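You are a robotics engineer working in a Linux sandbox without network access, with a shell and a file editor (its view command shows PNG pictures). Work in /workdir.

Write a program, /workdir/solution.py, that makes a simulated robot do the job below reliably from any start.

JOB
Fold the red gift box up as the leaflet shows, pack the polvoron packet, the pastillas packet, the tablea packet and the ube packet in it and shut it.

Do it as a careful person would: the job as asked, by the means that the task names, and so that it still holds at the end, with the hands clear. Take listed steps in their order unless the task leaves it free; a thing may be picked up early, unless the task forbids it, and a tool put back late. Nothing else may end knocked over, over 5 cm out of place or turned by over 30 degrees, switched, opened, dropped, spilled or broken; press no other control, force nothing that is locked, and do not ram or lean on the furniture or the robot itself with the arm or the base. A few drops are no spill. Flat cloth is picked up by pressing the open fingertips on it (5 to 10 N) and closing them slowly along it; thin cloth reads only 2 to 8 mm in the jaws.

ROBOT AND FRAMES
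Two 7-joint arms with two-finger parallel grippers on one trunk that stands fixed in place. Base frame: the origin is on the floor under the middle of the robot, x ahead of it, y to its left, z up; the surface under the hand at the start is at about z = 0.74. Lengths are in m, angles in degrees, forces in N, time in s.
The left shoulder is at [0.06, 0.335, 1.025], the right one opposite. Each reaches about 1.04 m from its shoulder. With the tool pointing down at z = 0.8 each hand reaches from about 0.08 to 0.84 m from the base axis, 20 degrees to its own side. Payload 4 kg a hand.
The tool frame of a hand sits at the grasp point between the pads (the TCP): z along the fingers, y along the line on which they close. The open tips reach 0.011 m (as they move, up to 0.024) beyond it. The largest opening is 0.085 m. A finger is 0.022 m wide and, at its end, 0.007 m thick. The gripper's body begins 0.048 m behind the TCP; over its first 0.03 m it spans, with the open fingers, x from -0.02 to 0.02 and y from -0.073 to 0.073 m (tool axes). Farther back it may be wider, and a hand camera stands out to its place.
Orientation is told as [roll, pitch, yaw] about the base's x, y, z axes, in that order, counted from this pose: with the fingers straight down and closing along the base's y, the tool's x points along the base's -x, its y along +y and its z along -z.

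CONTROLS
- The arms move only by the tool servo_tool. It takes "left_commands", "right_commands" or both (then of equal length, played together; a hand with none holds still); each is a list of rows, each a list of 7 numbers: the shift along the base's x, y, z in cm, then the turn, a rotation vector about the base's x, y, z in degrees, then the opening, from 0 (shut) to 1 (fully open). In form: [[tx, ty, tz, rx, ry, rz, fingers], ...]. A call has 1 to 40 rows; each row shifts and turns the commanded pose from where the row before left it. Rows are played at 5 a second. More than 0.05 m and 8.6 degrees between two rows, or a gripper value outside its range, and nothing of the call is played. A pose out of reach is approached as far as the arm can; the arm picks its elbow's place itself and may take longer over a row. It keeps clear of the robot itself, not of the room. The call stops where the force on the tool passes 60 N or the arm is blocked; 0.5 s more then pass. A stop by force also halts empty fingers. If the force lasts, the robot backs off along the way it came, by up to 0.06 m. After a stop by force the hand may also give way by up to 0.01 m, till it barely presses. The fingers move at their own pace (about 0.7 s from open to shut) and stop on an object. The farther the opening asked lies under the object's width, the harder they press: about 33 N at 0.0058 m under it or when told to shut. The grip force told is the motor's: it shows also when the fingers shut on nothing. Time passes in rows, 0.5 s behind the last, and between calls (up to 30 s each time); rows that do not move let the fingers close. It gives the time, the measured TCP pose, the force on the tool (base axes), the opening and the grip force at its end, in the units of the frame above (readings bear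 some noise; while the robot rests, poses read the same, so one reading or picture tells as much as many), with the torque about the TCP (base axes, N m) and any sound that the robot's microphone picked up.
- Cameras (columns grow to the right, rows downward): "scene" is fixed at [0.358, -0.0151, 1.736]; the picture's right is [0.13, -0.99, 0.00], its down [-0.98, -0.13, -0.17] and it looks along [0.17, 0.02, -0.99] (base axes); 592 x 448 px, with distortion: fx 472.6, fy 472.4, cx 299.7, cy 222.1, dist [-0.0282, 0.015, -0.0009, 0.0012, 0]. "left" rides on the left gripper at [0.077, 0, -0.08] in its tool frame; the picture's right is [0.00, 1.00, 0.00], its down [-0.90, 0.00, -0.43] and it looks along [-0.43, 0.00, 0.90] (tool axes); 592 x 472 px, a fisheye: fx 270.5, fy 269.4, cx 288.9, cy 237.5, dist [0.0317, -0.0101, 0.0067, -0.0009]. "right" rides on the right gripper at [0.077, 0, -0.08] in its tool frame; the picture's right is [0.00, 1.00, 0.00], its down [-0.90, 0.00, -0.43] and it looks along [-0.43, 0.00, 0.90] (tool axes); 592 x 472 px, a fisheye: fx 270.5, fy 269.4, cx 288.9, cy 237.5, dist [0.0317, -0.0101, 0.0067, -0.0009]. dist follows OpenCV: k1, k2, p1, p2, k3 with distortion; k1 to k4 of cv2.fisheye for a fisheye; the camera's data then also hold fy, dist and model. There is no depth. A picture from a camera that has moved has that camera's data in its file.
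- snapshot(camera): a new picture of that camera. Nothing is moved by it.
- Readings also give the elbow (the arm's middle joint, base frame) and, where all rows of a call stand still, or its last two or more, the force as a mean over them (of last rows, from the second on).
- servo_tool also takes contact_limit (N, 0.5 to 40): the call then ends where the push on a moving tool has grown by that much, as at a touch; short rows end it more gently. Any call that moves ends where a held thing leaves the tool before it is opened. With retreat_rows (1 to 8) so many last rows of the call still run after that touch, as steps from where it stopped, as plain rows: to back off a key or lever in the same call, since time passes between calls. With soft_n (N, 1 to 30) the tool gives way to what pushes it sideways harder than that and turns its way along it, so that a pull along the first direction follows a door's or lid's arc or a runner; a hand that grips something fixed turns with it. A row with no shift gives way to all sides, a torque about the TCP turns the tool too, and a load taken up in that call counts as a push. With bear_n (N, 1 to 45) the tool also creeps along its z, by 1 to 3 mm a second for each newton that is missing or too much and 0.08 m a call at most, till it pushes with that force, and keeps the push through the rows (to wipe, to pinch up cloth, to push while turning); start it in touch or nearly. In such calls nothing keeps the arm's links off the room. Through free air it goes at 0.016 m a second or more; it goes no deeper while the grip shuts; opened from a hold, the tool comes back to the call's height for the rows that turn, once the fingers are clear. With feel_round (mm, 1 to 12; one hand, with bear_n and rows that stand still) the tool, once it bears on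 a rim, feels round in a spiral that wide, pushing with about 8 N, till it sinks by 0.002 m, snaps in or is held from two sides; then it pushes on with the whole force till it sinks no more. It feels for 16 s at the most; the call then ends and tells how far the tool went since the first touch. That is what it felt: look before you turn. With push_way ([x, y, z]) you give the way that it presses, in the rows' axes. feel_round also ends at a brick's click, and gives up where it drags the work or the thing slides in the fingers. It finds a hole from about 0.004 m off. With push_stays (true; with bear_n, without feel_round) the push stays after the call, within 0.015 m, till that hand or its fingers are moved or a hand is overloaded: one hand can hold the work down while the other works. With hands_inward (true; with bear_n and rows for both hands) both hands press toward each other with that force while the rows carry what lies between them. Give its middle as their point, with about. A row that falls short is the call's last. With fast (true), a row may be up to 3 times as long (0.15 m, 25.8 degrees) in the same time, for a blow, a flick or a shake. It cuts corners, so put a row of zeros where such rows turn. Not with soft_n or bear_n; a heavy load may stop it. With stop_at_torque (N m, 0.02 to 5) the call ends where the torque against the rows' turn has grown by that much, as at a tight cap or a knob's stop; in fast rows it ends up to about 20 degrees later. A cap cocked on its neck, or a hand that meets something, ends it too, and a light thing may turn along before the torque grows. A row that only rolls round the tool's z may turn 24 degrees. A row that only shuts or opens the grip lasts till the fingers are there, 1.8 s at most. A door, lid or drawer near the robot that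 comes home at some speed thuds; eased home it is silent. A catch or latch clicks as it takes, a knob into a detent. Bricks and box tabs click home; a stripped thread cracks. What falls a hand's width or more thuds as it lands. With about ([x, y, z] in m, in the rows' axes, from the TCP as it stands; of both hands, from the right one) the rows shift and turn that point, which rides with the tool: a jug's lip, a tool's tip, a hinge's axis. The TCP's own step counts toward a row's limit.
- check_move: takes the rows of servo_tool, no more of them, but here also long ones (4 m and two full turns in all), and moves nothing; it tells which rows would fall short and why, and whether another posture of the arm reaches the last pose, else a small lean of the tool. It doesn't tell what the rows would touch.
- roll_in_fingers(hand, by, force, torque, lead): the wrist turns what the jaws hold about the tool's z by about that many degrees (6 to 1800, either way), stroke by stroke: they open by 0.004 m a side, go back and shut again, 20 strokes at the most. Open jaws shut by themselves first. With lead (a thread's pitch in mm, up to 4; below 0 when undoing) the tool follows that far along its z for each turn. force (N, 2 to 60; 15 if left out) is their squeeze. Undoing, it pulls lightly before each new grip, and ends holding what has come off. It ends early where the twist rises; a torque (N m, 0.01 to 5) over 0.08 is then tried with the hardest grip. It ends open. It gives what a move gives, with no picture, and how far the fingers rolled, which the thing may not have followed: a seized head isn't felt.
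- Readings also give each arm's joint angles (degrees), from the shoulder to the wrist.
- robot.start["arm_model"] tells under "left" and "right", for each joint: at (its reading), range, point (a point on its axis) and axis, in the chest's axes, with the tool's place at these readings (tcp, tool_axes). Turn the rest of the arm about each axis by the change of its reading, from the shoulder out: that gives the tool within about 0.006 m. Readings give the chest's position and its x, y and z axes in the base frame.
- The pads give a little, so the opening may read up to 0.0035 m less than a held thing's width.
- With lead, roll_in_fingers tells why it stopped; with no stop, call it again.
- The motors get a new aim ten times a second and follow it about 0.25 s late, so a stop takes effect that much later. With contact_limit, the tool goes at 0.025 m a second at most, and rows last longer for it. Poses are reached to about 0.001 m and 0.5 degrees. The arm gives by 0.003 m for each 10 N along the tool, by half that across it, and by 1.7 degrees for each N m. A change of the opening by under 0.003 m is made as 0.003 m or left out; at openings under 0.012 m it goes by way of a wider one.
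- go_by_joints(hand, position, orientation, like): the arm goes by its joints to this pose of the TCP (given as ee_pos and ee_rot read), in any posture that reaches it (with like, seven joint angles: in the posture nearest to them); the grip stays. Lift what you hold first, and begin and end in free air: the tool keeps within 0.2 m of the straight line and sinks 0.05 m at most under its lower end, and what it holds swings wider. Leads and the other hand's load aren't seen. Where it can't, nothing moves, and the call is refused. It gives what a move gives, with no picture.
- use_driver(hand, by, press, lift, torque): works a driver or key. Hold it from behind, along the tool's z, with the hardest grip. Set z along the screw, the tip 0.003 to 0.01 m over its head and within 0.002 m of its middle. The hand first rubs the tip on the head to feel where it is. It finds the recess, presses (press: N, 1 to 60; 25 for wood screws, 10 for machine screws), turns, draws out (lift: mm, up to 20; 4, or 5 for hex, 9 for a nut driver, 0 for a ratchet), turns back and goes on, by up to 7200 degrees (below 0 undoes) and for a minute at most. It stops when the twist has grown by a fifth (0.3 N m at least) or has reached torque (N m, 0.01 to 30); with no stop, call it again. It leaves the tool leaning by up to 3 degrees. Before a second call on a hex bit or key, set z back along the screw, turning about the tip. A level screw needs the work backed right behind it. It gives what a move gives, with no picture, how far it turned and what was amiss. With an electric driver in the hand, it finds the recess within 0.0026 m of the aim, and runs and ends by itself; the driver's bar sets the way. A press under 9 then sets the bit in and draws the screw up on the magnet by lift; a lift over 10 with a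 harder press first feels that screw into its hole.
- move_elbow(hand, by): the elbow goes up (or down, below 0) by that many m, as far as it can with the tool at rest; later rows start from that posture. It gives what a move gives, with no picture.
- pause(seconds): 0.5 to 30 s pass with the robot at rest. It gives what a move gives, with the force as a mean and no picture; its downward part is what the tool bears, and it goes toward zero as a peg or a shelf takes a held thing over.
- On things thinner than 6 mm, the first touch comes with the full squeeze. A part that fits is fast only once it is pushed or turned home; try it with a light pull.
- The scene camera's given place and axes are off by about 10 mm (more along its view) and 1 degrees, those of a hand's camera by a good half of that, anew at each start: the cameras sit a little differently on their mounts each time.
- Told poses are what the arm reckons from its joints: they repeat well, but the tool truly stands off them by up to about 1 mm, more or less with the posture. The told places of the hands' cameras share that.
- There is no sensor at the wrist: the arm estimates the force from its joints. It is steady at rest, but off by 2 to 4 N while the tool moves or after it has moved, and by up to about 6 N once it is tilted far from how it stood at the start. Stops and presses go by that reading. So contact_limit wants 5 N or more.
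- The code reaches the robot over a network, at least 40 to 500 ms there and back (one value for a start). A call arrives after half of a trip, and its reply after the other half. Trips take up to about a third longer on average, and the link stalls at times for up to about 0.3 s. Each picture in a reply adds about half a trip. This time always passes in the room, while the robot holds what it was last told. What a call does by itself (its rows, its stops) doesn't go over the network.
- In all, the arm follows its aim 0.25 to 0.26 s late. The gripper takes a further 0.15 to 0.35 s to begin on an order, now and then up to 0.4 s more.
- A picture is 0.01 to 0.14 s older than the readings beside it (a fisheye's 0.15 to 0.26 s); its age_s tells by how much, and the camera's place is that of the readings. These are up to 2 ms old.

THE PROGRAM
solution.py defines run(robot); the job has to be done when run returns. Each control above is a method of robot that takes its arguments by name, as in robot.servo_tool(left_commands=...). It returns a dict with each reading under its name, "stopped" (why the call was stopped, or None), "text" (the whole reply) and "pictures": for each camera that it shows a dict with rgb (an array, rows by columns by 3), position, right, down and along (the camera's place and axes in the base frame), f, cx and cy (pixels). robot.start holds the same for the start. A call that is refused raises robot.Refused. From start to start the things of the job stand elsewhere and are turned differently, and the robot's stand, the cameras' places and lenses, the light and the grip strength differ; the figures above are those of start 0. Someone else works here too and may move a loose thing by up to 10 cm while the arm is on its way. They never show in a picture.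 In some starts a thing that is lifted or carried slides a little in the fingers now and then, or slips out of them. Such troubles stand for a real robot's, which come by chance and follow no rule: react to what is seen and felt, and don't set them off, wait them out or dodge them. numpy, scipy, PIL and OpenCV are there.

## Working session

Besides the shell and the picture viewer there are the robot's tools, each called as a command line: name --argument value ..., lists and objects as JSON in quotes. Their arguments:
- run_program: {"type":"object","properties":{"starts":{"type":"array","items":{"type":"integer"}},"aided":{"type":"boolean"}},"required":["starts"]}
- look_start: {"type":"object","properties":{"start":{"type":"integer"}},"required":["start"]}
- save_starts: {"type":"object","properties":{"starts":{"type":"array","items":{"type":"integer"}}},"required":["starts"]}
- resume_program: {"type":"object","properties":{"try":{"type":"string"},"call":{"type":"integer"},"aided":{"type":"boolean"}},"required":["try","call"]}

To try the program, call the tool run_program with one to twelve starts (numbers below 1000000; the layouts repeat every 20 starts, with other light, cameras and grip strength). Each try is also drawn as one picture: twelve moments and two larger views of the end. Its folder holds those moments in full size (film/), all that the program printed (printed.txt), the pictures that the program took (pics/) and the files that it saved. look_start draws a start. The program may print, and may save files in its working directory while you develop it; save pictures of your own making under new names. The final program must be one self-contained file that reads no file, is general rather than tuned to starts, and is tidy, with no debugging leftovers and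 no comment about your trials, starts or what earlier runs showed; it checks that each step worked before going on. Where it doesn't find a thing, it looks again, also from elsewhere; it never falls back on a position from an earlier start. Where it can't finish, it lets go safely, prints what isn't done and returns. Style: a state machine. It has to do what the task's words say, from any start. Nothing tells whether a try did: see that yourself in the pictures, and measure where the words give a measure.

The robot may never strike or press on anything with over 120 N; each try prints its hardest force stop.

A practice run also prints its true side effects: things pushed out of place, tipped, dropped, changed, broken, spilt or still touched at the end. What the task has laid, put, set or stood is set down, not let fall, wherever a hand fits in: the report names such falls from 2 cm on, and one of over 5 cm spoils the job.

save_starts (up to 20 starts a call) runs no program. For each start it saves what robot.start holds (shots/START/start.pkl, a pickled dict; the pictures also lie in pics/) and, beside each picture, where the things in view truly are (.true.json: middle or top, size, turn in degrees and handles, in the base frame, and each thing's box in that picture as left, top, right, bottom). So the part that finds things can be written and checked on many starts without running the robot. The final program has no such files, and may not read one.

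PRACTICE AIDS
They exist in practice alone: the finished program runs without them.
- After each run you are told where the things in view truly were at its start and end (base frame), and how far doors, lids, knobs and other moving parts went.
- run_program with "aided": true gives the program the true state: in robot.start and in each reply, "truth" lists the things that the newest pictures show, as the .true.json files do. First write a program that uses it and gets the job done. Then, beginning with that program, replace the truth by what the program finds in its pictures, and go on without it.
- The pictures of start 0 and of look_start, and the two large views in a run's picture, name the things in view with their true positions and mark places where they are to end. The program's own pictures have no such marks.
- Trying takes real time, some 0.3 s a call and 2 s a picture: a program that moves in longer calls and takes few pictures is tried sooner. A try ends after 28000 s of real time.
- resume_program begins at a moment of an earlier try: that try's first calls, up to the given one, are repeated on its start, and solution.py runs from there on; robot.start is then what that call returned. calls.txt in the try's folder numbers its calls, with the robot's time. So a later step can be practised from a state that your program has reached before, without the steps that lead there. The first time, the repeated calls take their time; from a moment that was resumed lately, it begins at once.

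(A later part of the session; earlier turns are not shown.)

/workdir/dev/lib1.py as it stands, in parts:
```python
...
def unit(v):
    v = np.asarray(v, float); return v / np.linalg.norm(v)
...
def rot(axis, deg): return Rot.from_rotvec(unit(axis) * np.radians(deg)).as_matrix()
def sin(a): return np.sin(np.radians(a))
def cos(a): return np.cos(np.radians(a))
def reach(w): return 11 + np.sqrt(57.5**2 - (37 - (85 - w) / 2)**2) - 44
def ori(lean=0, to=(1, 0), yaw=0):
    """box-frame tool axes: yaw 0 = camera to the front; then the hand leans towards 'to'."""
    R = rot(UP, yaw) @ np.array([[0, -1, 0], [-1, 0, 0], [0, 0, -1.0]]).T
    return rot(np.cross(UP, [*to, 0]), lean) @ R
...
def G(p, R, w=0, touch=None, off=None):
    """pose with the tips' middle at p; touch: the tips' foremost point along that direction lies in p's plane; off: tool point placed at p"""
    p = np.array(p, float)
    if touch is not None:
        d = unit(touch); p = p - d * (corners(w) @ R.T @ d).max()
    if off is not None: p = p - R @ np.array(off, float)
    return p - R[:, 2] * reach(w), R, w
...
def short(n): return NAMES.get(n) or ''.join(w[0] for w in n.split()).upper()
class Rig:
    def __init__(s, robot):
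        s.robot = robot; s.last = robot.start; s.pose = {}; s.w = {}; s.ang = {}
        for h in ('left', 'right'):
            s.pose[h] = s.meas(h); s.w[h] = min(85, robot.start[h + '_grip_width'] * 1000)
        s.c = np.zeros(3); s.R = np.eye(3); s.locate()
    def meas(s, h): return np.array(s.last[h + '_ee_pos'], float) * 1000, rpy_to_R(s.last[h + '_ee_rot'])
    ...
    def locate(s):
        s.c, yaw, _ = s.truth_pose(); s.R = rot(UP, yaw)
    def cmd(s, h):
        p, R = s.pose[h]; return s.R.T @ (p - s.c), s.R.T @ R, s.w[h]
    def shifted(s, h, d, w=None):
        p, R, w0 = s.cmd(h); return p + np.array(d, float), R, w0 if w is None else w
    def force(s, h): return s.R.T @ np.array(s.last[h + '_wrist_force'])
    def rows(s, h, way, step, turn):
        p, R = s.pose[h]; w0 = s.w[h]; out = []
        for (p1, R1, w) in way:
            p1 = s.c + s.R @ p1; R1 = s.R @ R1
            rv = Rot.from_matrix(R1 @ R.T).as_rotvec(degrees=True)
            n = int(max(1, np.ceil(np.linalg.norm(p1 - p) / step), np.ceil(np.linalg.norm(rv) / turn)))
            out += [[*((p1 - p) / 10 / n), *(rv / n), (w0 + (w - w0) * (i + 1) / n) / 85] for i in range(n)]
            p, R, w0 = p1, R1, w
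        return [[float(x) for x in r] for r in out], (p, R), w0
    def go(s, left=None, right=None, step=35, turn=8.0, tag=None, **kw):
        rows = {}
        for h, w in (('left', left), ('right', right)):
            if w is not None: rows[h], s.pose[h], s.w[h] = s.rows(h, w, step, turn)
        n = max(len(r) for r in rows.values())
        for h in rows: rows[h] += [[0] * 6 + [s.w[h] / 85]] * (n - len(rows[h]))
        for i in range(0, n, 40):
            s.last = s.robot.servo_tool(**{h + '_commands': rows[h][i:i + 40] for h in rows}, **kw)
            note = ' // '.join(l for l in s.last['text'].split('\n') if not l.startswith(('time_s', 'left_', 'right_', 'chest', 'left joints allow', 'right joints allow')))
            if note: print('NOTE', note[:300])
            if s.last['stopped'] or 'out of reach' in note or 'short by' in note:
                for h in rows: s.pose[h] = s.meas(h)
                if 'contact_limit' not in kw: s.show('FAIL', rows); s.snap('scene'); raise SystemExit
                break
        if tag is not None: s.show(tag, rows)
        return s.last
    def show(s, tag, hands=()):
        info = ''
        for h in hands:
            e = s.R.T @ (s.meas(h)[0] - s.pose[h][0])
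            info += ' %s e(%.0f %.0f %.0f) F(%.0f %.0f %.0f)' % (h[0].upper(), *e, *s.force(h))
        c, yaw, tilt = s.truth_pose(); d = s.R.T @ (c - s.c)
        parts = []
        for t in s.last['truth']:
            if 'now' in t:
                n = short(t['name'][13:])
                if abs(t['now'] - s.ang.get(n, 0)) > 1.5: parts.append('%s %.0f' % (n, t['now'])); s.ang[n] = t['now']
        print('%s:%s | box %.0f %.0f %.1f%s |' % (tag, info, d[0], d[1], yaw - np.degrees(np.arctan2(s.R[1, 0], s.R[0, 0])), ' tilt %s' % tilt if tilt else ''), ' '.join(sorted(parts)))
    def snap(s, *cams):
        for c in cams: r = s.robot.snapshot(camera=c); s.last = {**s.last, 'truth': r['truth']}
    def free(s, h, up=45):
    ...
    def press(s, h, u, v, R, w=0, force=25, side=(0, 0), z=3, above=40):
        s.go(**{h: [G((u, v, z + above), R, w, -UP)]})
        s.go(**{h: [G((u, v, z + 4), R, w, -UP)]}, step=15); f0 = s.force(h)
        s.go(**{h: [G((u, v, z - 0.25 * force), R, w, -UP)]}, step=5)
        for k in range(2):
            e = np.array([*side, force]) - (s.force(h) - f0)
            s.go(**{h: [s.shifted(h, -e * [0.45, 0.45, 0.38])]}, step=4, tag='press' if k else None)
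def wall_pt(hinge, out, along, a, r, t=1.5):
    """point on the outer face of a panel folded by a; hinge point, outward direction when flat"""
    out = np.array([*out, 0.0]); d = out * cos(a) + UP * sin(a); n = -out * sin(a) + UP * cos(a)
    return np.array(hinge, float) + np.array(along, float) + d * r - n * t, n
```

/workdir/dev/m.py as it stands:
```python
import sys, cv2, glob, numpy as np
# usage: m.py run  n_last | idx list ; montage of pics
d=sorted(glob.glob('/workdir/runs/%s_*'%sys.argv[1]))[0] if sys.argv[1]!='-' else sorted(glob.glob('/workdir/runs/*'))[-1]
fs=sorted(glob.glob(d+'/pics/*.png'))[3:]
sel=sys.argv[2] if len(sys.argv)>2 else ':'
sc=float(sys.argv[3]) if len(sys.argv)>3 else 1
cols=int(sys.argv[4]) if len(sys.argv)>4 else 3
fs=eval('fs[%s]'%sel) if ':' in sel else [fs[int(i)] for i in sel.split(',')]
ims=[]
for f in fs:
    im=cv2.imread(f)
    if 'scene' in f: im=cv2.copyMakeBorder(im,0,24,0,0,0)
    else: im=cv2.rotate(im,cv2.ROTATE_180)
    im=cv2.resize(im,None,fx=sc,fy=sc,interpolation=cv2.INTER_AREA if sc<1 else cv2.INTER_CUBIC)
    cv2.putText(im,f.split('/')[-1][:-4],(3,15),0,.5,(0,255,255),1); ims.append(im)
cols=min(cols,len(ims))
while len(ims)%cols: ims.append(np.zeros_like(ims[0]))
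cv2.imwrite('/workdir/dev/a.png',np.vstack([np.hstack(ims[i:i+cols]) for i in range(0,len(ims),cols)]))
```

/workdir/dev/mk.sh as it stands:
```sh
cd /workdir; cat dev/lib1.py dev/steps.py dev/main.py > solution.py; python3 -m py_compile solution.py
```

View /workdir/dev/a.png

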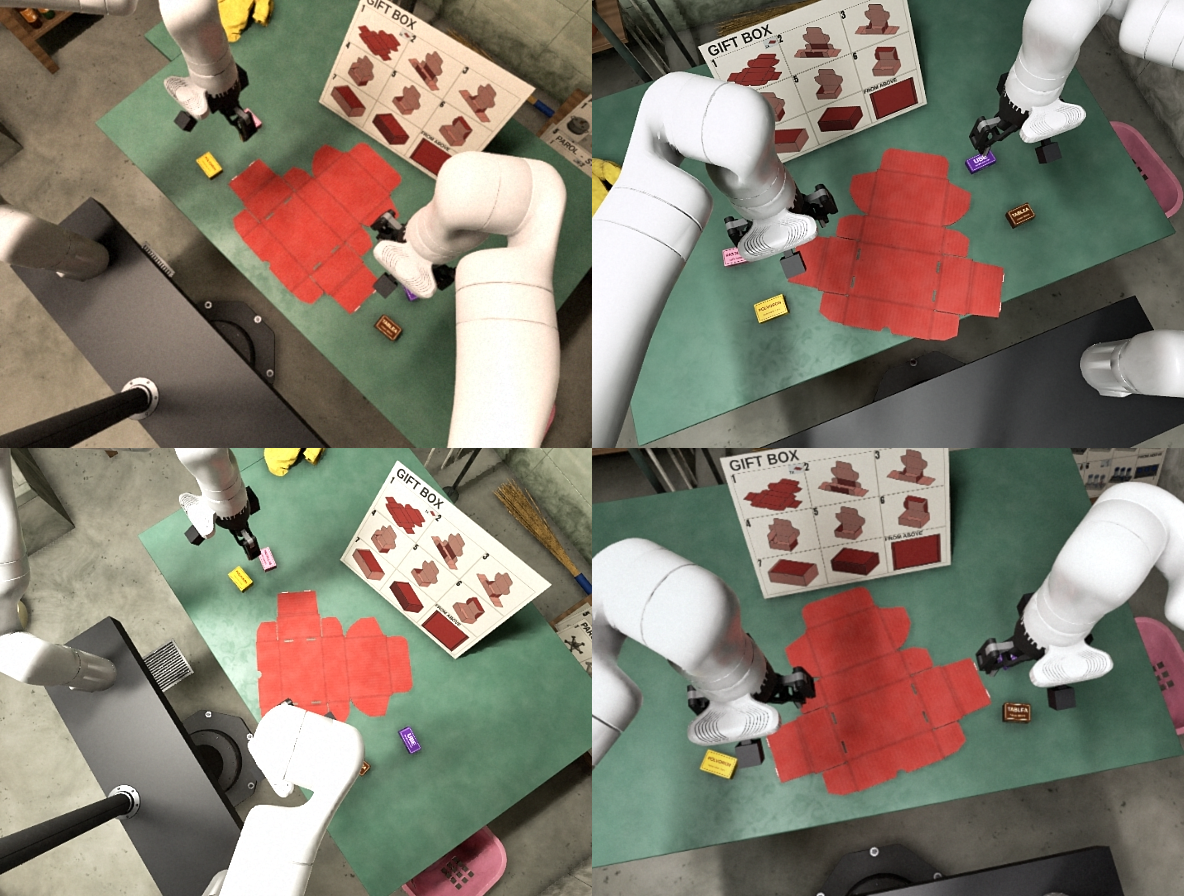

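```bash
cd /workdir && cat > dev/geo.py <<'E'
exec(open('/workdir/dev/lib1.py').read())
from scipy.spatial import cKDTree
def rect(u0,u1,v0,v1): return [(u0,v0),(u1,v0),(u1,v1),(u0,v1)]
PAN={'base':(None,None,None,rect(-93.2,93.2,-59,59)),
 'F':('base',(0,-59),(0,-1),rect(-90,90,-121.3,-59)),
 'B':('base',(0,59),(0,1),rect(-90,90,59,121.9)),
 'Lid':('B',(0,121.9),(0,1),rect(-83,83,121.9,236.6)),
 'Tuck':('Lid',(0,236.6),(0,1),[(-79,236.6),(79,236.6),(79,275),(73,289),(59,295),(-59,295),(-73,289),(-79,275)])}
for S,s in (('L',-1),('R',1)):
    m=lambda P:[(s*a,b) for a,b in P]
    ear=[(90,61.5),(144.5,61.5),(144.5,105),(120,119),(90,119)]
    PAN[S+'FE']=('F',(s*90,0),(s,0),m([(a,-b) for a,b in ear])); PAN[S+'BE']=('B',(s*90,0),(s,0),m(ear))
    PAN[S+'OW']=('base',(s*93.2,0),(s,0),m(rect(93.2,156.2,-59,59)))
    PAN[S+'WT']=(S+'OW',(s*156.2,0),(s,0),m(rect(156.2,163.1,-55,55)))
    PAN[S+'IW']=(S+'WT',(s*163.1,0),(s,0),m(rect(163.1,223.5,-54,54)))
    PAN[S+'LW']=('Lid',(s*81.7,0),(s,0),m([(81.7,124),(90,124),(104,130),(118,145),(137,175),(137,213),(85,231),(81.7,231)]))
def frames(ang):
    T={'base':(np.eye(3),np.array([0,0,1.5]))}
    for n,(par,h,o,_) in PAN.items():
        if par:
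            Rp,tp=T[par]; r=rot(np.cross([*o,0],UP),ang.get(n,0)); h=np.array([*h,0.]); T[n]=(Rp@r,tp+Rp@(h-r@h))
    return T
def on(ang,n,u,v,t=0):
    R,p=frames(ang)[n]; return p+R@[u,v,t]
def box_pts(x,y,d,st=4):
    g=[np.linspace(a,b,max(2,int((b-a)/st)+1)) for a,b in (x,y,d)]
    P=np.stack(np.meshgrid(*g,indexing='ij'),-1); m=np.ones(P.shape[:3],bool); m[1:-1,1:-1,1:-1]=False
    return P[m]
_gc={}
def grip_pts(w):
    w=round(w)
    if w in _gc: return _gc[w]
    h=w/2; L=reach(w); palm=L+48; P={}
    f=[box_pts((-11,11),(h,h+7),(0,37.5),3),box_pts((-11,11),(h+7,h+12),(6,45),3)]
    lk=[]
    for d in np.arange(45,palm+30,4):
        yo=np.interp(d,[45,51,palm+16,palm+30],[h+20,h+30,61+12*w/85,55]); yi=np.interp(d,[45,palm],[h,0]) if d<palm else 0
        lk.append(box_pts((-20,20),(yi,yo),(d,d+.1),6))
    mir=lambda Q:np.vstack([Q,Q*[1,-1,1]])
    P['fing']=mir(np.vstack(f)); P['link']=mir(np.vstack(lk))
    a=np.linspace(0,2*np.pi,32)
    P['body']=np.array([[r*np.cos(t),r*np.sin(t),d] for d in np.arange(palm+20,L+330,8) for r in [40 if d<palm+70 else 47] for t in a])
    P['cam']=box_pts((59,95),(-18,18),(L+80-18,L+80+18),6)
    P['vis']=box_pts((40,85),(-45,45),(L+135,L+170),8)
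    _gc[w]={k:np.c_[Q[:,0],Q[:,1],L-Q[:,2]] for k,Q in P.items()}
    return _gc[w]
def world(pose): p,R,w=pose; return {k:Q@R.T+p for k,Q in grip_pts(w).items()}
def pdist(Q,poly):
    poly=np.array(poly,float); q=Q[:,:2]; a=poly; b=np.roll(poly,-1,0); e=b-a
    t=np.clip(((q[:,None]-a)*e).sum(-1)/(e*e).sum(-1),0,1); d=np.linalg.norm(q[:,None]-a-t[...,None]*e,axis=-1).min(1)
    c=e[:,0]*(q[:,None,1]-a[:,1])-e[:,1]*(q[:,None,0]-a[:,0]); ins=(c>=0).all(1)|(c<=0).all(1)
    return np.hypot(np.where(ins,0,d),np.maximum(abs(Q[:,2])-1.5,0))
def clear(pose,ang,other=None,lim=12,skip=()):
    W=world(pose); T=frames(ang); out={}
    for k,Q in W.items():
        if k!='fing' and Q[:,2].min()<lim: out[k+'-table']=Q[:,2].min()
        for n,(R,t) in T.items():
            if k+'-'+n in skip: continue
            q=(Q-t)@R; q=q[abs(q[:,2])<lim+2]
            if len(q):
                d=pdist(q,PAN[n][3]).min()
                if d<lim: out[k+'-'+n]=d
    if other is not None:
        d=cKDTree(np.vstack(list(world(other).values()))).query(np.vstack(list(W.values())),distance_upper_bound=60)[0].min()
        if d<60: out['hands']=d
    return {k:round(float(v)) for k,v in out.items()}
def wrist(h,pose,c=(476,0)):
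    p,R,w=pose; q=p-R[:,2]*310; q=np.array([c[0]+q[1],c[1]-q[0],740+q[2]])
    return round(np.linalg.norm(q-[60,335 if h=='left' else -335,1025])),np.round(q)
def draw(scenes,path='/workdir/dev/a.png',sc=0.8):
    rows=[]
    for ang,poses in scenes:
        T=frames(ang); row=[]
        for ax,o in (((0,1),(260,300)),((0,2),(260,330)),((1,2),(220,330))):
            im=np.full((int(460*sc),int(520*sc),3),255,np.uint8); f=lambda P:np.c_[(P[:,ax[0]]+o[0])*sc,(o[1]-P[:,ax[1]])*sc].astype(np.int32)
            for pose,col in zip(poses,((200,120,0),(0,150,0))):
                q=f(np.vstack(list(world(pose).values()))); q=q[(q>=0).all(1)&(q[:,0]<im.shape[1])&(q[:,1]<im.shape[0])]; im[q[:,1],q[:,0]]=col
            for n,(R,t) in T.items(): cv2.polylines(im,[f(np.c_[PAN[n][3],np.zeros(len(PAN[n][3]))]@R.T+t)],True,(0,0,220),1)
            row.append(im)
        rows.append(np.hstack(row))
    cv2.imwrite(path,np.vstack(rows))
E
cat > dev/t.py <<'E'
exec(open('/workdir/dev/geo.py').read())
H=G((-10,-30,3),ori(30,(-.3,-1),0),60,-UP)
print(wrist('left',H),clear(H,{'F':25}))
for lean,to,yaw in ((68,(1,.2),-90),(68,(1,.2),-65),(68,(1,.5),-65),(60,(1,.5),-65)):
    P=G((65,165,12),ori(lean,to,yaw),0); print(lean,to,yaw,wrist('right',P),clear(P,{'B':25}),P[1][:,0].round(2))
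E
python3 dev/t.py; python3 dev/m.py - -2: 1 2
```

```text
(360, array([ 288.,   57., 1039.])) {'fing-base': 0}
68 (1, 0.2) -90 (659, array([ 702., -369.,  877.])) {'fing-Lid': 12, 'fing-RLW': 7, 'link-table': 7, 'link-RLW': 0, 'body-table': 10, 'body-RLW': 9} [-0.4   0.12  0.91]
68 (1, 0.2) -65 (659, array([ 702., -369.,  877.])) {'fing-RLW': 9, 'link-table': 6, 'link-RLW': 0, 'body-table': 10, 'body-RLW': 9} [-0.31 -0.3   0.9 ]
68 (1, 0.5) -65 (735, array([ 780., -342.,  877.])) {'fing-RLW': 12, 'link-table': 10, 'link-RLW': 0, 'body-table': 10} [-0.35 -0.14  0.93]
60 (1, 0.5) -65 (718, array([ 770., -324.,  919.])) {'fing-Lid': 12, 'fing-RLW': 6, 'link-Lid': 8, 'link-RLW': 0} [-0.46 -0.2   0.87]
```

View /workdir/dev/a.png

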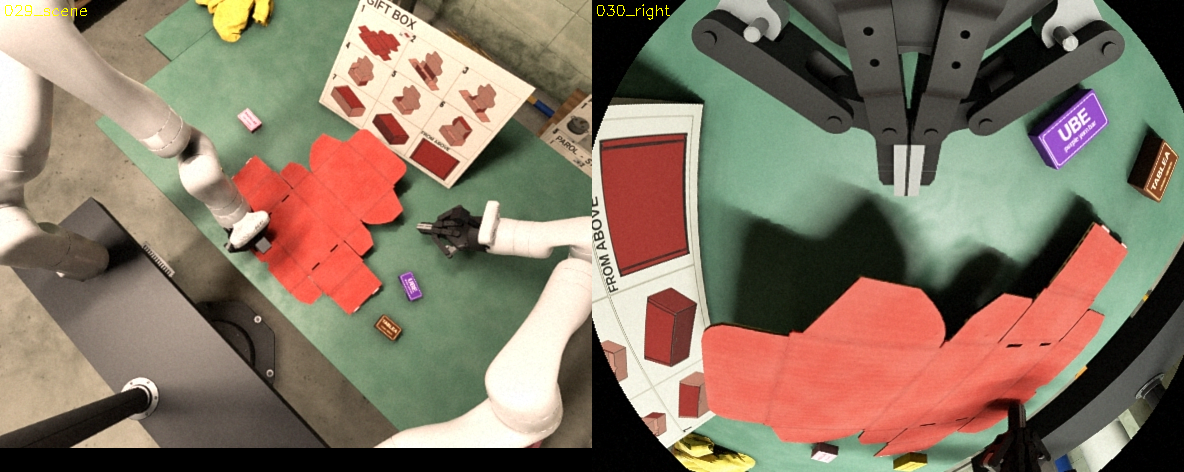

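```bash
cd /workdir && cat >> dev/lib1.py <<'E'
def aim(d, cam):
    """tool axes for a hand that stands along d from its tips, with the camera towards cam"""
    z = -unit(d); x = unit(np.array(cam, float) - z * (z @ cam)); return np.array([x, np.cross(z, x), z]).T
def mix(keys, a):
    k = np.array(keys, float); return np.array([np.interp(a, k[:, 0], k[:, i]) for i in range(1, k.shape[1])])
E
cat >> dev/steps.py <<'E'

BACK = [(30, .84, .21, .5, 0, 0, 1, 72, 46), (60, .75, .5, .43, -.3, 0, 1, 68, 48), (90, .58, .55, .6, -1, .4, .6, 55, 48), (120, .42, .4, .8, -.7, 1, 0, 45, 48), (160, .3, .25, .9, -.3, 1, 0, 40, 48)]
def back_pose(a):
    k = mix(BACK, a); p, n = wall_pt((0, 59, 1.5), (0, 1), (k[6], 0, 0), a, k[7])
    return G(p, aim(k[:3], k[3:6]), 0, touch=n)
def back_wall(A):
    R = back_pose(30)[1]
    A.go(right=[G((185, 131, 14), R)]); A.go(right=[G((75, 103, 13), R)], step=12, tag='under')
    A.go(left=[A.shifted('left', (0, 0, 15)), A.shifted('left', (0, 0, 70))], step=8, tag='release')
    A.snap('scene')
    A.press('left', 10, -35, ori(30, (-.2, -1)), 85, 30)
    A.snap('scene', 'right')
    for a0, a1 in ((35, 60), (65, 90), (95, 120), (125, 140), (145, 150)):
        A.go(right=[back_pose(a) for a in range(a0, a1 + 1, 5)], tag=a1)
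    A.snap('scene', 'right')
    A.go(right=[back_pose(a) for a in range(140, 59, -10)], tag='back')
    A.snap('scene')
E
cat > dev/t.py <<'E'
exec(open('/workdir/dev/geo.py').read()); exec(open('/workdir/dev/steps.py').read())
H=G((10,-35,3),ori(30,(-.2,-1),0),85,-UP)
for a in (30,45,60,75,90,120,150):
    ang={'F':25,'B':a,'Lid':min(0,120-a)}; P=back_pose(a)
    print(a,wrist('right',P),clear(P,ang,H),clear(H,ang))
E
python3 dev/t.py
cat > dev/main.py <<'E'
def run(robot):
    A = Rig(robot)
    back_wall(A)
E
sh dev/mk.sh
```

```text
30 (602, array([ 652., -353.,  920.])) {'fing-B': 0, 'fing-Lid': 0, 'fing-RBE': 0, 'fing-RLW': 0, 'link-RBE': 0, 'link-RLW': 0, 'body-RLW': 1} {'fing-base': 0}
45 (647, array([ 699., -339.,  922.])) {'fing-B': 0, 'fing-Lid': 1, 'fing-RBE': 0, 'fing-RLW': 0, 'link-Lid': 10, 'link-RBE': 0, 'link-RLW': 0, 'body-RLW': 0} {'fing-base': 0}
60 (686, array([ 738., -319.,  920.])) {'fing-B': 0, 'fing-Lid': 0, 'fing-RBE': 5, 'fing-RLW': 0, 'link-RBE': 7, 'link-RLW': 0, 'body-RLW': 0, 'cam-Lid': 1, 'cam-Tuck': 4, 'cam-RLW': 0} {'fing-base': 0}
75 (678, array([ 733., -286.,  959.])) {'fing-B': 0, 'fing-Lid': 0, 'fing-RBE': 5, 'fing-RLW': 5, 'link-Lid': 5, 'link-RBE': 9, 'link-RLW': 0, 'body-RLW': 5} {'fing-base': 0}
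90 (676, array([ 729., -249.,  990.])) {'fing-B': 0, 'fing-Lid': 5, 'fing-RLW': 9, 'link-RLW': 4} {'fing-base': 0}
120 (613, array([ 654., -187., 1058.])) {'fing-B': 0, 'fing-Lid': 4} {'fing-base': 0}
150 (567, array([ 595., -154., 1070.])) {'fing-B': 0, 'fing-Lid': 3, 'hands': 39} {'fing-base': 0, 'body-Lid': 2, 'body-Tuck': 0}
```

resume_program --try "019_start1" --call 22 --aided true

```text
start 1: the program ran to its end; ended at 66 s after 20 calls; force stops 0; side effects: gift box is still touched; gift box right back ear is still touched; picture: runs/020_start1/film.png
truly, at the start (base frame, m): red gift box middle [0.476, 0.006, 0.741], turned -93.0 degrees; polvoron packet middle [0.434, 0.3, 0.751], turned -98.0 degrees; red gift box inside top [0.48, 0.006, 0.743], turned -93.0 degrees; pastillas packet middle [0.599, 0.321, 0.75], turned -95.0 degrees; tablea packet middle [0.449, -0.297, 0.752], turned -86.0 degrees; ube packet middle [0.56, -0.273, 0.749], turned -115.0 degrees; red gift box left inner wall middle [0.486, 0.2, 0.741], turned to 0.0 degrees (shut 90.0, open 0.0); red gift box left wall top middle [0.484, 0.166, 0.741], turned to 0.0 degrees (shut 90.0, open 0.0); red gift box left outer wall middle [0.482, 0.131, 0.741], turned to -0.0 degrees (shut 90.0, open 0.0); red gift box left back ear middle [0.571, 0.118, 0.741], turned to 0.0 degrees (shut 90.0, open 0.0); red gift box left front ear middle [0.393, 0.127, 0.741], turned to -0.0 degrees (shut 90.0, open 0.0); red gift box right inner wall middle [0.467, -0.188, 0.741], turned to 0.0 degrees (shut 90.0, open 0.0); red gift box right wall top middle [0.468, -0.153, 0.741], turned to 0.0 degrees (shut 90.0, open 0.0); red gift box right outer wall middle [0.47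, -0.119, 0.741], turned to -0.0 degrees (shut 90.0, open 0.0); red gift box right back ear middle [0.559, -0.114, 0.741], turned to 0.0 degrees (shut 90.0, open 0.0); red gift box left lid wing middle [0.661, 0.102, 0.741], turned to 0.0 degrees (shut 90.0, open 0.0)
truly, at the end (base frame, m): red gift box middle [0.455, 0.034, 0.741], turned -89.0 degrees; polvoron packet middle [0.434, 0.3, 0.751], turned -98.0 degrees; red gift box inside top [0.459, 0.034, 0.743], turned -89.0 degrees; pastillas packet middle [0.599, 0.321, 0.75], turned -95.0 degrees; tablea packet middle [0.449, -0.297, 0.752], turned -86.0 degrees; ube packet middle [0.56, -0.273, 0.749], turned -115.0 degrees; red gift box right back ear middle [0.545, -0.073, 0.76], turned to 45.3 degrees (shut 90.0, open 0.0); red gift box front wall middle [0.368, 0.033, 0.755], turned to 24.8 degrees (shut 90.0, open 0.0); red gift box right lid wing middle [0.636, -0.069, 0.742], turned to -0.0 degrees (shut 90.0, open 0.0); red gift box right outer wall middle [0.456, -0.091, 0.742], turned to 0.3 degrees (shut 90.0, open 0.0); red gift box right front ear middle [0.37, -0.083, 0.754], turned to -0.0 degrees (shut 90.0, open 0.0); red gift box back wall middle [0.546, 0.035, 0.742], turned to 0.2 degrees (shut 90.0, open 0.0); red gift box right wall top middle [0.457, -0.126, 0.742], turned to -0.1 degrees (shut 90.0, open 0.0); red gift box lid middle [0.634, 0.036, 0.742], turned to -0.3 degrees (shut 90.0, open 0.0); red gift box right inner wall middle [0.457, -0.16, 0.742], turned to -0.0 degrees (shut 90.0, open 0.0); red gift box left outer wall middle [0.454, 0.159, 0.742], turned to 0.8 degrees (shut 90.0, open 0.0)
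truly, parts that move: red gift box left inner wall turns from 90 (shut) to 0 (open) degrees: 0 at the start, 0 to 0 on the way, -0 at the end; red gift box left wall top turns from 90 (shut) to 0 (open) degrees: 0 at the start, 0 to 0 on the way, -0 at the end; red gift box left outer wall turns from 90 (shut) to 0 (open) degrees: -0 at the start, -0 to 1.6 on the way, 0.8 at the end; red gift box left back ear turns from 90 (shut) to 0 (open) degrees: 0 at the start, 0 to 0 on the way, 0 at the end; red gift box left front ear turns from 90 (shut) to 0 (open) degrees: -0 at the start, -0 to 1.3 on the way, 1.3 at the end; red gift box right inner wall turns from 90 (shut) to 0 (open) degrees: 0 at the start, 0 to 0 on the way, -0 at the end; red gift box right wall top turns from 90 (shut) to 0 (open) degrees: 0 at the start, -0.1 to 0 on the way, -0.1 at the end; red gift box right outer wall turns from 90 (shut) to 0 (open) degrees: -0 at the start, -0 to 1.5 on the way, 0.3 at the end
under: R e(4 4 1) F(6 3 3) | box -20 -10 4.0 tilt 16 | F 16
release: L e(-0 1 -1) F(1 1 0) | box -25 -17 4.0 tilt 7 | F 25 RBE 5
press: L e(-6 4 12) F(-9 1 29) | box -27 -17 3.7 | B 9 RBE 44
60: R e(1 1 2) F(-0 1 3) | box -27 -17 3.6 | B 4 RBE 82
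90: R e(0 -1 0) F(-1 -0 0) | box -27 -17 3.6 | B 1 RBE 104
120: R e(2 -1 0) F(0 -0 2) | box -26 -17 3.6 | RBE 115
140: R e(1 -0 1) F(-0 -1 1) | box -26 -17 3.7 | RBE 60
150: R e(0 -1 1) F(-0 -0 2) | box -26 -17 3.7 | 
back: R e(1 -1 1) F(-1 1 1) | box -26 -17 3.6 | RBE 45
```

```bash
cd /workdir && python3 - <<'E'
s=open('dev/lib1.py').read()
s=s.replace("""    def cmd(s, h):
        p, R = s.pose[h]; return s.R.T @ (p - s.c), s.R.T @ R, s.w[h]""","""    side = 1
    def hand(s, h): return h if h in ('left', 'right') else ('right' if (h == 'work') == (s.side > 0) else 'left')
    @property
    def M(s): return s.R @ np.diag([s.side, 1, 1.0])
    def cmd(s, h):
        h = s.hand(h); p, R = s.pose[h]; return s.M.T @ (p - s.c), s.M.T @ R @ np.diag([1, s.side, 1.0]), s.w[h]
    def real(s, h):
        h = s.hand(h); p, R = s.meas(h); return s.M.T @ (p - s.c), s.M.T @ R @ np.diag([1, s.side, 1.0]), s.w[h]
    def width(s, h): return s.last[s.hand(h) + '_grip_width'] * 1000""")
s=s.replace("def force(s, h): return s.R.T @ np.array(s.last[h + '_wrist_force'])","def force(s, h): return s.M.T @ np.array(s.last[s.hand(h) + '_wrist_force'])")
s=s.replace("p1 = s.c + s.R @ p1; R1 = s.R @ R1","p1 = s.c + s.M @ p1; R1 = s.M @ R1 @ np.diag([1, s.side, 1.0])")
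s=s.replace("def go(s, left=None, right=None,","def go(s, hold=None, work=None,").replace("for h, w in (('left', left), ('right', right)):","for h, w in ((s.hand('hold'), hold), (s.hand('work'), work)):")
s=s.replace("e = s.R.T @ (s.meas(h)[0] - s.pose[h][0])","e = s.M.T @ (s.meas(h)[0] - s.pose[h][0])")
s=s.replace("""F(%.0f %.0f %.0f)' % (h[0].upper(), *e, *s.force(h))""","""F(%.0f %.0f %.0f) w%.0f' % (h[0].upper(), *e, *s.force(h), s.width(h))""")
s=s.replace("for c in cams: r = s.robot.snapshot(camera=c);","for c in cams: r = s.robot.snapshot(camera=c if c == 'scene' else s.hand(c));")
s=s.replace("s.pose[h] = s.meas(h)\n    def press","s.pose[s.hand(h)] = s.meas(s.hand(h))\n    def press")
s=s.replace("s.pose[h] = s.meas(h); s.w[h] = min(85, robot.start[h + '_grip_width'] * 1000)","s.pose[h] = s.meas(h); s.w[h] = min(85, robot.start[h + '_grip_width'] * 1000) * (robot.start[h + '_gripper_force'] < 10)")
s+='''def turned(pose, point, axis, deg, shift=(0, 0, 0)):
    p, R, w = pose; r = rot(axis, deg); return r @ (p - point) + point + np.array(shift, float), r @ R, w
def opened(pose, w): return pose[0], pose[1], w
def backed(pose, d, w=None): return pose[0] - pose[1][:, 2] * d, pose[1], pose[2] if w is None else w
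'''
open('dev/lib1.py','w').write(s)
g=open('dev/geo.py').read()
a=g.index('def rect'); b=g.index('def box_pts')
open('dev/lib1.py','a').write(g[a:b]); open('dev/geo.py','w').write(g[:a]+g[b:])
E
cat > dev/steps.py <<'E'
U_, V_ = np.array([1.0, 0, 0]), np.array([0, 1.0, 0])
def arc(hinge, out, R, off, w, angles, radii, along=(0, 0, 0)):
    return [G(wall_pt(hinge, out, along, a, r)[0], R, w, off=off) for a, r in zip(angles, np.broadcast_to(radii, len(angles)))]
FH = (25, -59, 1.5)
def front_pose(a, r, lean=0): return G(wall_pt(FH, (0, -1), (0, 0, 0), a, r)[0], ori(lean, (.3, -1)), 0, off=(-11, 0, 0))
def front_wall(A):
    R = ori(); o = (-11, 0, 0); RH = ori(28, (0, 1))
    A.go(hold=[G((-10, 10, 80), RH, 85)], work=[G((25, -130, 80), R, 0, off=o)])
    A.press('hold', 10, 10, RH, 85, 32, side=(0, 4))
    A.go(work=[G((25, -130, 10), R, 0, off=o)]); A.go(work=[G((25, -128, 0), R, 0, off=o)], step=5)
    A.go(work=[front_pose(0, 53)], step=3, tag='push')
    A.go(work=[front_pose(a, 53) for a in range(3, 25, 3)], step=3, tag='peel')
    A.go(work=[front_pose(a, 72) for a in (24, 0)], step=8)
    A.go(work=[front_pose(0, 56)], step=4)
    A.go(work=[front_pose(a, r) for a, r in zip(range(4, 45, 4), np.linspace(55, 48, 11))], tag='44')
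    A.go(work=[front_pose(a, 48, np.interp(a, [44, 100], [0, 28])) for a in range(50, 137, 6)], tag='134')
    A.go(work=[front_pose(a, 50, 28) for a in range(124, 50, -12)] + [backed(front_pose(50, 55, 28), 70)], tag='free')
    A.go(hold=[A.shifted('hold', (0, 0, 15)), A.shifted('hold', (-30, 0, 110))], work=[G((200, -60, 150), ori(), 0)], tag='clear')
GRIP = G((-32, -59, 24), ori(18, (-1, 0), 90), 0)
def take_front(A, a):
    hinge = np.array([0, -59, 1.5]); g = turned(GRIP, hinge, U_, 90 - a)
    A.go(hold=[backed(g, 70, 50)]); A.go(hold=[opened(g, 50)], step=15); A.go(hold=[opened(g, 10), g, g, g], tag='pinch')
    A.go(hold=[turned(GRIP, hinge, U_, b) for b in np.linspace(90 - a, 0, 5)], tag='upright')
def roll(deg): return turned(GRIP, np.array([-93, 0, 0.]), V_, -deg)
WING = (112, 180)
def wing_pose(b, lid, wing, w=0, pre=None):
    T = frames({'B': b, 'Lid': lid, 'RLW': wing}); R, t = T['RLW']
    return G(t + R @ [100, 180, 0], aim(R[:, 0], R[:, 1]), 0)[:2] + (w,)
def back_a(A):
    A.go(hold=[roll(a) for a in (4, 8, 12, 16)], tag='roll')
    for t in A.last['truth']:
        if 'now' in t: print(short(t['name'][13:]), np.round(A.M.T @ (np.array(t['pivot']) * 1000 - A.c)), t['now'], end='; ')
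    A.snap('scene')
E
cat > dev/t.py <<'E'
exec(open('/workdir/dev/geo.py').read()); exec(open('/workdir/dev/steps.py').read())
H=G((10,10,3),ori(28,(0,1),0),85,-UP)
for a in (44,70,100,120,134):
    ang={'F':a}; P=front_pose(a,48,np.interp(a,[44,100],[0,28]))
    print(a,wrist('right',P),clear(P,ang,H),clear(H,ang))
print(clear(GRIP,{'F':90}),GRIP[1].round(2),wrist('left',roll(16)),wrist('left',turned(GRIP,np.array([0,-59,1.5]),U_,20)))
E
python3 dev/t.py
cat > dev/main.py <<'E'
def run(robot):
    A = Rig(robot)
    front_wall(A)
    A.locate()
    take_front(A, 70)
    back_a(A)
E
sh dev/mk.sh
```

```text
44 (446, array([ 370.,  -25., 1108.])) {'fing-F': 0, 'hands': 28} {'fing-base': 0}
70 (395, array([ 316.,  -47., 1109.])) {'fing-F': 0, 'hands': 38} {'fing-base': 0}
100 (339, array([ 264.,  -70., 1079.])) {'fing-F': 0, 'hands': 32} {'fing-base': 0}
120 (348, array([ 280.,  -70., 1074.])) {'fing-F': 0, 'hands': 20} {'fing-base': 0}
134 (353, array([ 289.,  -70., 1067.])) {'fing-F': 0, 'hands': 11} {'fing-base': 0}
{'fing-F': 0, 'link-F': 0} [[ 0.95 -0.    0.31]
 [-0.   -1.    0.  ]
 [ 0.31 -0.   -0.95]] (374, array([ 417.,  228., 1057.])) (315, array([ 301.,  135., 1061.]))
```

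run_program --starts '[1]' --aided true

```text
start 1: the program ran to its end; ended at 40 s after 22 calls; force stops 0; side effects: gift box front is still touched; picture: runs/021_start1/film.png
truly, at the start (base frame, m): red gift box middle [0.476, 0.006, 0.741], turned -93.0 degrees; polvoron packet middle [0.434, 0.3, 0.751], turned -98.0 degrees; red gift box inside top [0.48, 0.006, 0.743], turned -93.0 degrees; pastillas packet middle [0.599, 0.321, 0.75], turned -95.0 degrees; tablea packet middle [0.449, -0.297, 0.752], turned -86.0 degrees; ube packet middle [0.56, -0.273, 0.749], turned -115.0 degrees; red gift box left inner wall middle [0.486, 0.2, 0.741], turned to 0.0 degrees (shut 90.0, open 0.0); red gift box left wall top middle [0.484, 0.166, 0.741], turned to 0.0 degrees (shut 90.0, open 0.0); red gift box left outer wall middle [0.482, 0.131, 0.741], turned to -0.0 degrees (shut 90.0, open 0.0); red gift box left back ear middle [0.571, 0.118, 0.741], turned to 0.0 degrees (shut 90.0, open 0.0); red gift box left front ear middle [0.393, 0.127, 0.741], turned to -0.0 degrees (shut 90.0, open 0.0); red gift box right inner wall middle [0.467, -0.188, 0.741], turned to 0.0 degrees (shut 90.0, open 0.0); red gift box right wall top middle [0.468, -0.153, 0.741], turned to 0.0 degrees (shut 90.0, open 0.0); red gift box right outer wall middle [0.47, -0.119, 0.741], turned to -0.0 degrees (shut 90.0, open 0.0); red gift box right back ear middle [0.559, -0.114, 0.741], turned to 0.0 degrees (shut 90.0, open 0.0); red gift box left lid wing middle [0.661, 0.102, 0.741], turned to 0.0 degrees (shut 90.0, open 0.0)
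truly, at the end (base frame, m): red gift box middle [0.473, 0.014, 0.763], turned -93.0 degrees; polvoron packet middle [0.434, 0.3, 0.751], turned -98.0 degrees; red gift box inside top [0.477, 0.014, 0.764], turned -93.0 degrees; pastillas packet middle [0.599, 0.321, 0.75], turned -95.0 degrees; tablea packet middle [0.449, -0.297, 0.752], turned -86.0 degrees; ube packet middle [0.56, -0.273, 0.749], turned -115.0 degrees; red gift box front wall middle [0.414, 0.022, 0.794], turned to 89.7 degrees (shut 90.0, open 0.0); red gift box left front ear middle [0.42, 0.136, 0.775], turned to 0.0 degrees (shut 90.0, open 0.0); red gift box left outer wall middle [0.479, 0.138, 0.745], turned to 2.5 degrees (shut 90.0, open 0.0); red gift box right inner wall middle [0.464, -0.177, 0.793], turned to -0.0 degrees (shut 90.0, open 0.0); red gift box left wall top middle [0.481, 0.172, 0.742], turned to 4.6 degrees (shut 90.0, open 0.0); red gift box right front ear middle [0.409, -0.093, 0.81], turned to 0.0 degrees (shut 90.0, open 0.0); red gift box right wall top middle [0.465, -0.144, 0.787], turned to -0.0 degrees (shut 90.0, open 0.0); red gift box back wall middle [0.564, 0.01, 0.763], turned to -0.6 degrees (shut 90.0, open 0.0); red gift box right outer wall middle [0.467, -0.109, 0.782], turned to 0.0 degrees (shut 90.0, open 0.0); red gift box left inner wall middle [0.483, 0.207, 0.741], turned to 1.8 degrees (shut 90.0, open 0.0)
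truly, parts that move: red gift box left inner wall turns from 90 (shut) to 0 (open) degrees: 0 at the start, 0 to 1.8 on the way, 1.8 at the end; red gift box left wall top turns from 90 (shut) to 0 (open) degrees: 0 at the start, 0 to 4.6 on the way, 4.6 at the end; red gift box left outer wall turns from 90 (shut) to 0 (open) degrees: -0 at the start, -0 to 2.5 on the way, 2.5 at the end; red gift box left back ear turns from 90 (shut) to 0 (open) degrees: 0 at the start, 0 to 0.1 on the way, 0.1 at the end; red gift box left front ear turns from 90 (shut) to 0 (open) degrees: -0 at the start, -0 to -0 on the way, 0 at the end; red gift box right inner wall turns from 90 (shut) to 0 (open) degrees: 0 at the start, 0 to 0 on the way, -0 at the end; red gift box right wall top turns from 90 (shut) to 0 (open) degrees: 0 at the start, 0 to 0 on the way, -0 at the end; red gift box right outer wall turns from 90 (shut) to 0 (open) degrees: -0 at the start, -0 to 0.1 on the way, 0 at the end
press: L e(3 6 17) F(0 2 28) w86 | box -0 0 -0.0 | 
push: R e(-1 -9 -0) F(2 -17 6) w0 | box -0 0 0.1 | 
peel: R e(-0 -9 -1) F(1 -14 2) w0 | box 0 1 0.2 | F 19
44: R e(-3 -3 1) F(-0 -6 6) w0 | box -0 2 0.3 | F 51
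134: R e(-2 1 2) F(2 -4 7) w0 | box -0 2 0.3 | F 131
free: R e(-1 1 -0) F(2 -1 4) w0 | box -0 2 0.3 | F 66
clear: L e(-0 0 -0) F(1 -0 0) w85 R e(-2 1 0) F(-0 -1 2) w0 | box -1 -3 0.1 | 
pinch: L e(-1 -1 -0) F(-2 1 -0) w3 | box -0 -1 0.1 | F 70
upright: L e(-0 0 -0) F(-2 -0 -0) w3 | box 0 0 -0.1 | F 90
roll: L e(-0 -0 0) F(1 0 1) w3 | box -6 -1 -0.2 tilt 9 | LIW 2 LOW 2 LWT 5
F [ -7. -60.  23.] 89.7; LFE [-101.  -59.   41.] 0.0; LOW [-99.   0.   9.] 2.5; RIW [155.  -1.  48.] -0.0; LWT [-162.   -0.    2.] 4.6; RFE [ 78. -60.  69.] 0.0; RWT [148.  -1.  47.] -0.0; B [-6. 59. 23.] -0.6; ROW [86. -0. 37.] 0.0; LIW [-169.   -0.    1.] 1.8;
```

```bash
cd /workdir && python3 - <<'E'
s=open('dev/steps.py').read()
s=s[:s.index('GRIP = G(')]
s+='''FHINGE = np.array([0, -59, 1.5])
def grip(a=90, lean=18, u=-32): return turned(G((u, -59, 28), ori(lean, (-1, 0), 90), 0), FHINGE, U_, 90 - a)
def take_front(A, a, lean=18):
    g = grip(a, lean)
    A.go(hold=[backed(g, 70, 50)]); A.go(hold=[opened(g, 50)], step=15); A.go(hold=[opened(g, 10), g, g, g], tag='pinch')
def pivots(A):
    for t in A.last['truth']:
        if 'now' in t: print(short(t['name'][13:]), np.round(A.M.T @ (np.array(t['pivot']) * 1000 - A.c)), t['now'], end='; ')
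    print()
def rolled(pose, k): return turned(pose, np.array([-120, 0, 0.]), V_, -14 * k, (0, 0, 5 * k))
def ear_pose(b, e, w=0, swing=25):
    R, t = frames({'B': b, 'RBE': e})['RBE']; d = R @ [cos(swing), sin(swing), 0]
    return G(t + R @ [108, 96, 0], aim(d, R[:, 1]), 0)[:2] + (w,)
def ear_at(b): return np.interp(b, [15, 60, 110, 165], [36, 15, -5, -42])
def back_a(A):
    take_front(A, 64, 0)
    g = grip(60, 0)
    A.go(hold=[rolled(g, k) for k in (.3, .6, 1)], work=[backed(rolled(ear_pose(0, 18, 55), 1), 70)], tag='roll'); pivots(A)
    A.snap('scene', 'work')
    e = rolled(ear_pose(0, 18, 55), 1)
    A.go(work=[e], step=15, tag='in'); A.snap('work')
    A.go(work=[opened(e, 10), opened(e, 0), opened(e, 0), opened(e, 0)], tag='ear')
    A.go(hold=[rolled(g, k) for k in (.75, .5, .25, 0)], work=[rolled(ear_pose(14 * (1 - k), 36 - 18 * k), k) for k in (.75, .5, .25, 0)], tag='down')
    A.go(hold=[opened(g, 50), opened(g, 50), backed(g, 70, 50)], tag='let go')
    A.press('hold', -10, -25, ori(25, (0, -1), 0), 85, 32)
    for b0, b1 in ((20, 60), (65, 110), (115, 140), (145, 155), (160, 165)):
        A.go(work=[ear_pose(b, ear_at(b)) for b in range(b0, b1 + 1, 5)], tag=b1)
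        if b1 in (110, 165): A.snap('scene')
    A.go(work=[ear_pose(b, ear_at(b)) for b in range(158, 84, -7)], tag='back')
    e = ear_pose(88, ear_at(88), 50)
    A.go(work=[e, e, backed(e, 70)], tag='off'); A.snap('scene', 'work'); A.show('end')
'''
open('dev/steps.py','w').write(s)
E
cat > dev/t.py <<'E'
exec(open('/workdir/dev/geo.py').read()); exec(open('/workdir/dev/steps.py').read())
H=G((-10,-25,3),ori(25,(0,-1),0),85,-UP)
print(clear(grip(64,0),{'F':64}),wrist('left',rolled(grip(60,0),1)),wrist('left',H))
P=rolled(ear_pose(0,18,55),1); print(min(q[:,2].min() for q in world(P).values()),clear(ear_pose(0,18,55),{}))
for a in (14,40,60,90,110,140,155,165):
    ang={'F':64,'B':a,'RBE':ear_at(a),'Lid':min(0,110-a)}; P=ear_pose(a,ear_at(a))
    print(a,wrist('right',P),clear(P,ang,H),clear(H,ang))
E
python3 dev/t.py; cat runs/021_start1/calls.txt | tr '\n' ';'
cat > dev/main.py <<'E'
def run(robot):
    A = Rig(robot)
    back_a(A)
E
sh dev/mk.sh
```

```text
{'fing-F': 0, 'link-F': 9} (289, array([ 237.,  111., 1071.])) (414, array([ 315.,   10., 1039.]))
35.69244872763906 {'fing-RBE': 9, 'link-table': -36, 'body-table': -6, 'cam-table': 2, 'vis-table': -2}
14 (605, array([ 662., -350.,  968.])) {'fing-RBE': 0, 'link-RBE': 8} {'fing-base': 0, 'body-F': 8}
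40 (533, array([ 587., -382.,  957.])) {'fing-RBE': 0, 'link-RBE': 8} {'fing-base': 0, 'body-F': 8}
60 (504, array([ 552., -400.,  937.])) {'fing-RBE': 0, 'link-RBE': 8, 'cam-RLW': 12} {'fing-base': 0, 'body-F': 8}
90 (476, array([ 518., -410.,  920.])) {'fing-RBE': 0, 'link-RBE': 8, 'cam-RLW': 11} {'fing-base': 0, 'body-F': 8}
110 (459, array([ 500., -410.,  919.])) {'fing-RBE': 0, 'link-RBE': 8, 'cam-RLW': 11} {'fing-base': 0, 'body-F': 8}
140 (433, array([ 486., -380.,  961.])) {'fing-RBE': 0, 'link-RBE': 8, 'cam-RLW': 3} {'fing-base': 0, 'body-F': 8, 'body-Lid': 10, 'body-Tuck': 9}
155 (394, array([ 452., -352.,  985.])) {'fing-RBE': 0, 'link-RBE': 8, 'cam-RLW': 4} {'fing-base': 0, 'body-F': 8, 'body-Lid': 0, 'body-Tuck': 0}
165 (360, array([ 418., -328.,  995.])) {'fing-RBE': 0, 'link-RBE': 8, 'link-RLW': 9, 'body-RLW': 6, 'hands': 59} {'fing-base': 0, 'link-Lid': 8, 'link-LLW': 9, 'body-F': 8, 'body-Lid': 0, 'body-Tuck': 0}
1 3.3 s servo_tool;2 4.3 s servo_tool;3 5.5 s servo_tool;4 6.6 s servo_tool;5 7.6 s servo_tool;6 8.4 s servo_tool;7 9.5 s servo_tool;8 10.7 s servo_tool;9 12.4 s servo_tool;10 14.6 s servo_tool;11 16.6 s servo_tool;12 18.0 s servo_tool;13 20.7 s servo_tool;14 24.4 s servo_tool;15 27.3 s servo_tool;16 29.7 s servo_tool;17 32.6 s servo_tool;18 34.2 s servo_tool;19 36.6 s servo_tool;20 38.2 s servo_tool;21 39.6 s servo_tool;22 39.7 s snapshot;
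```

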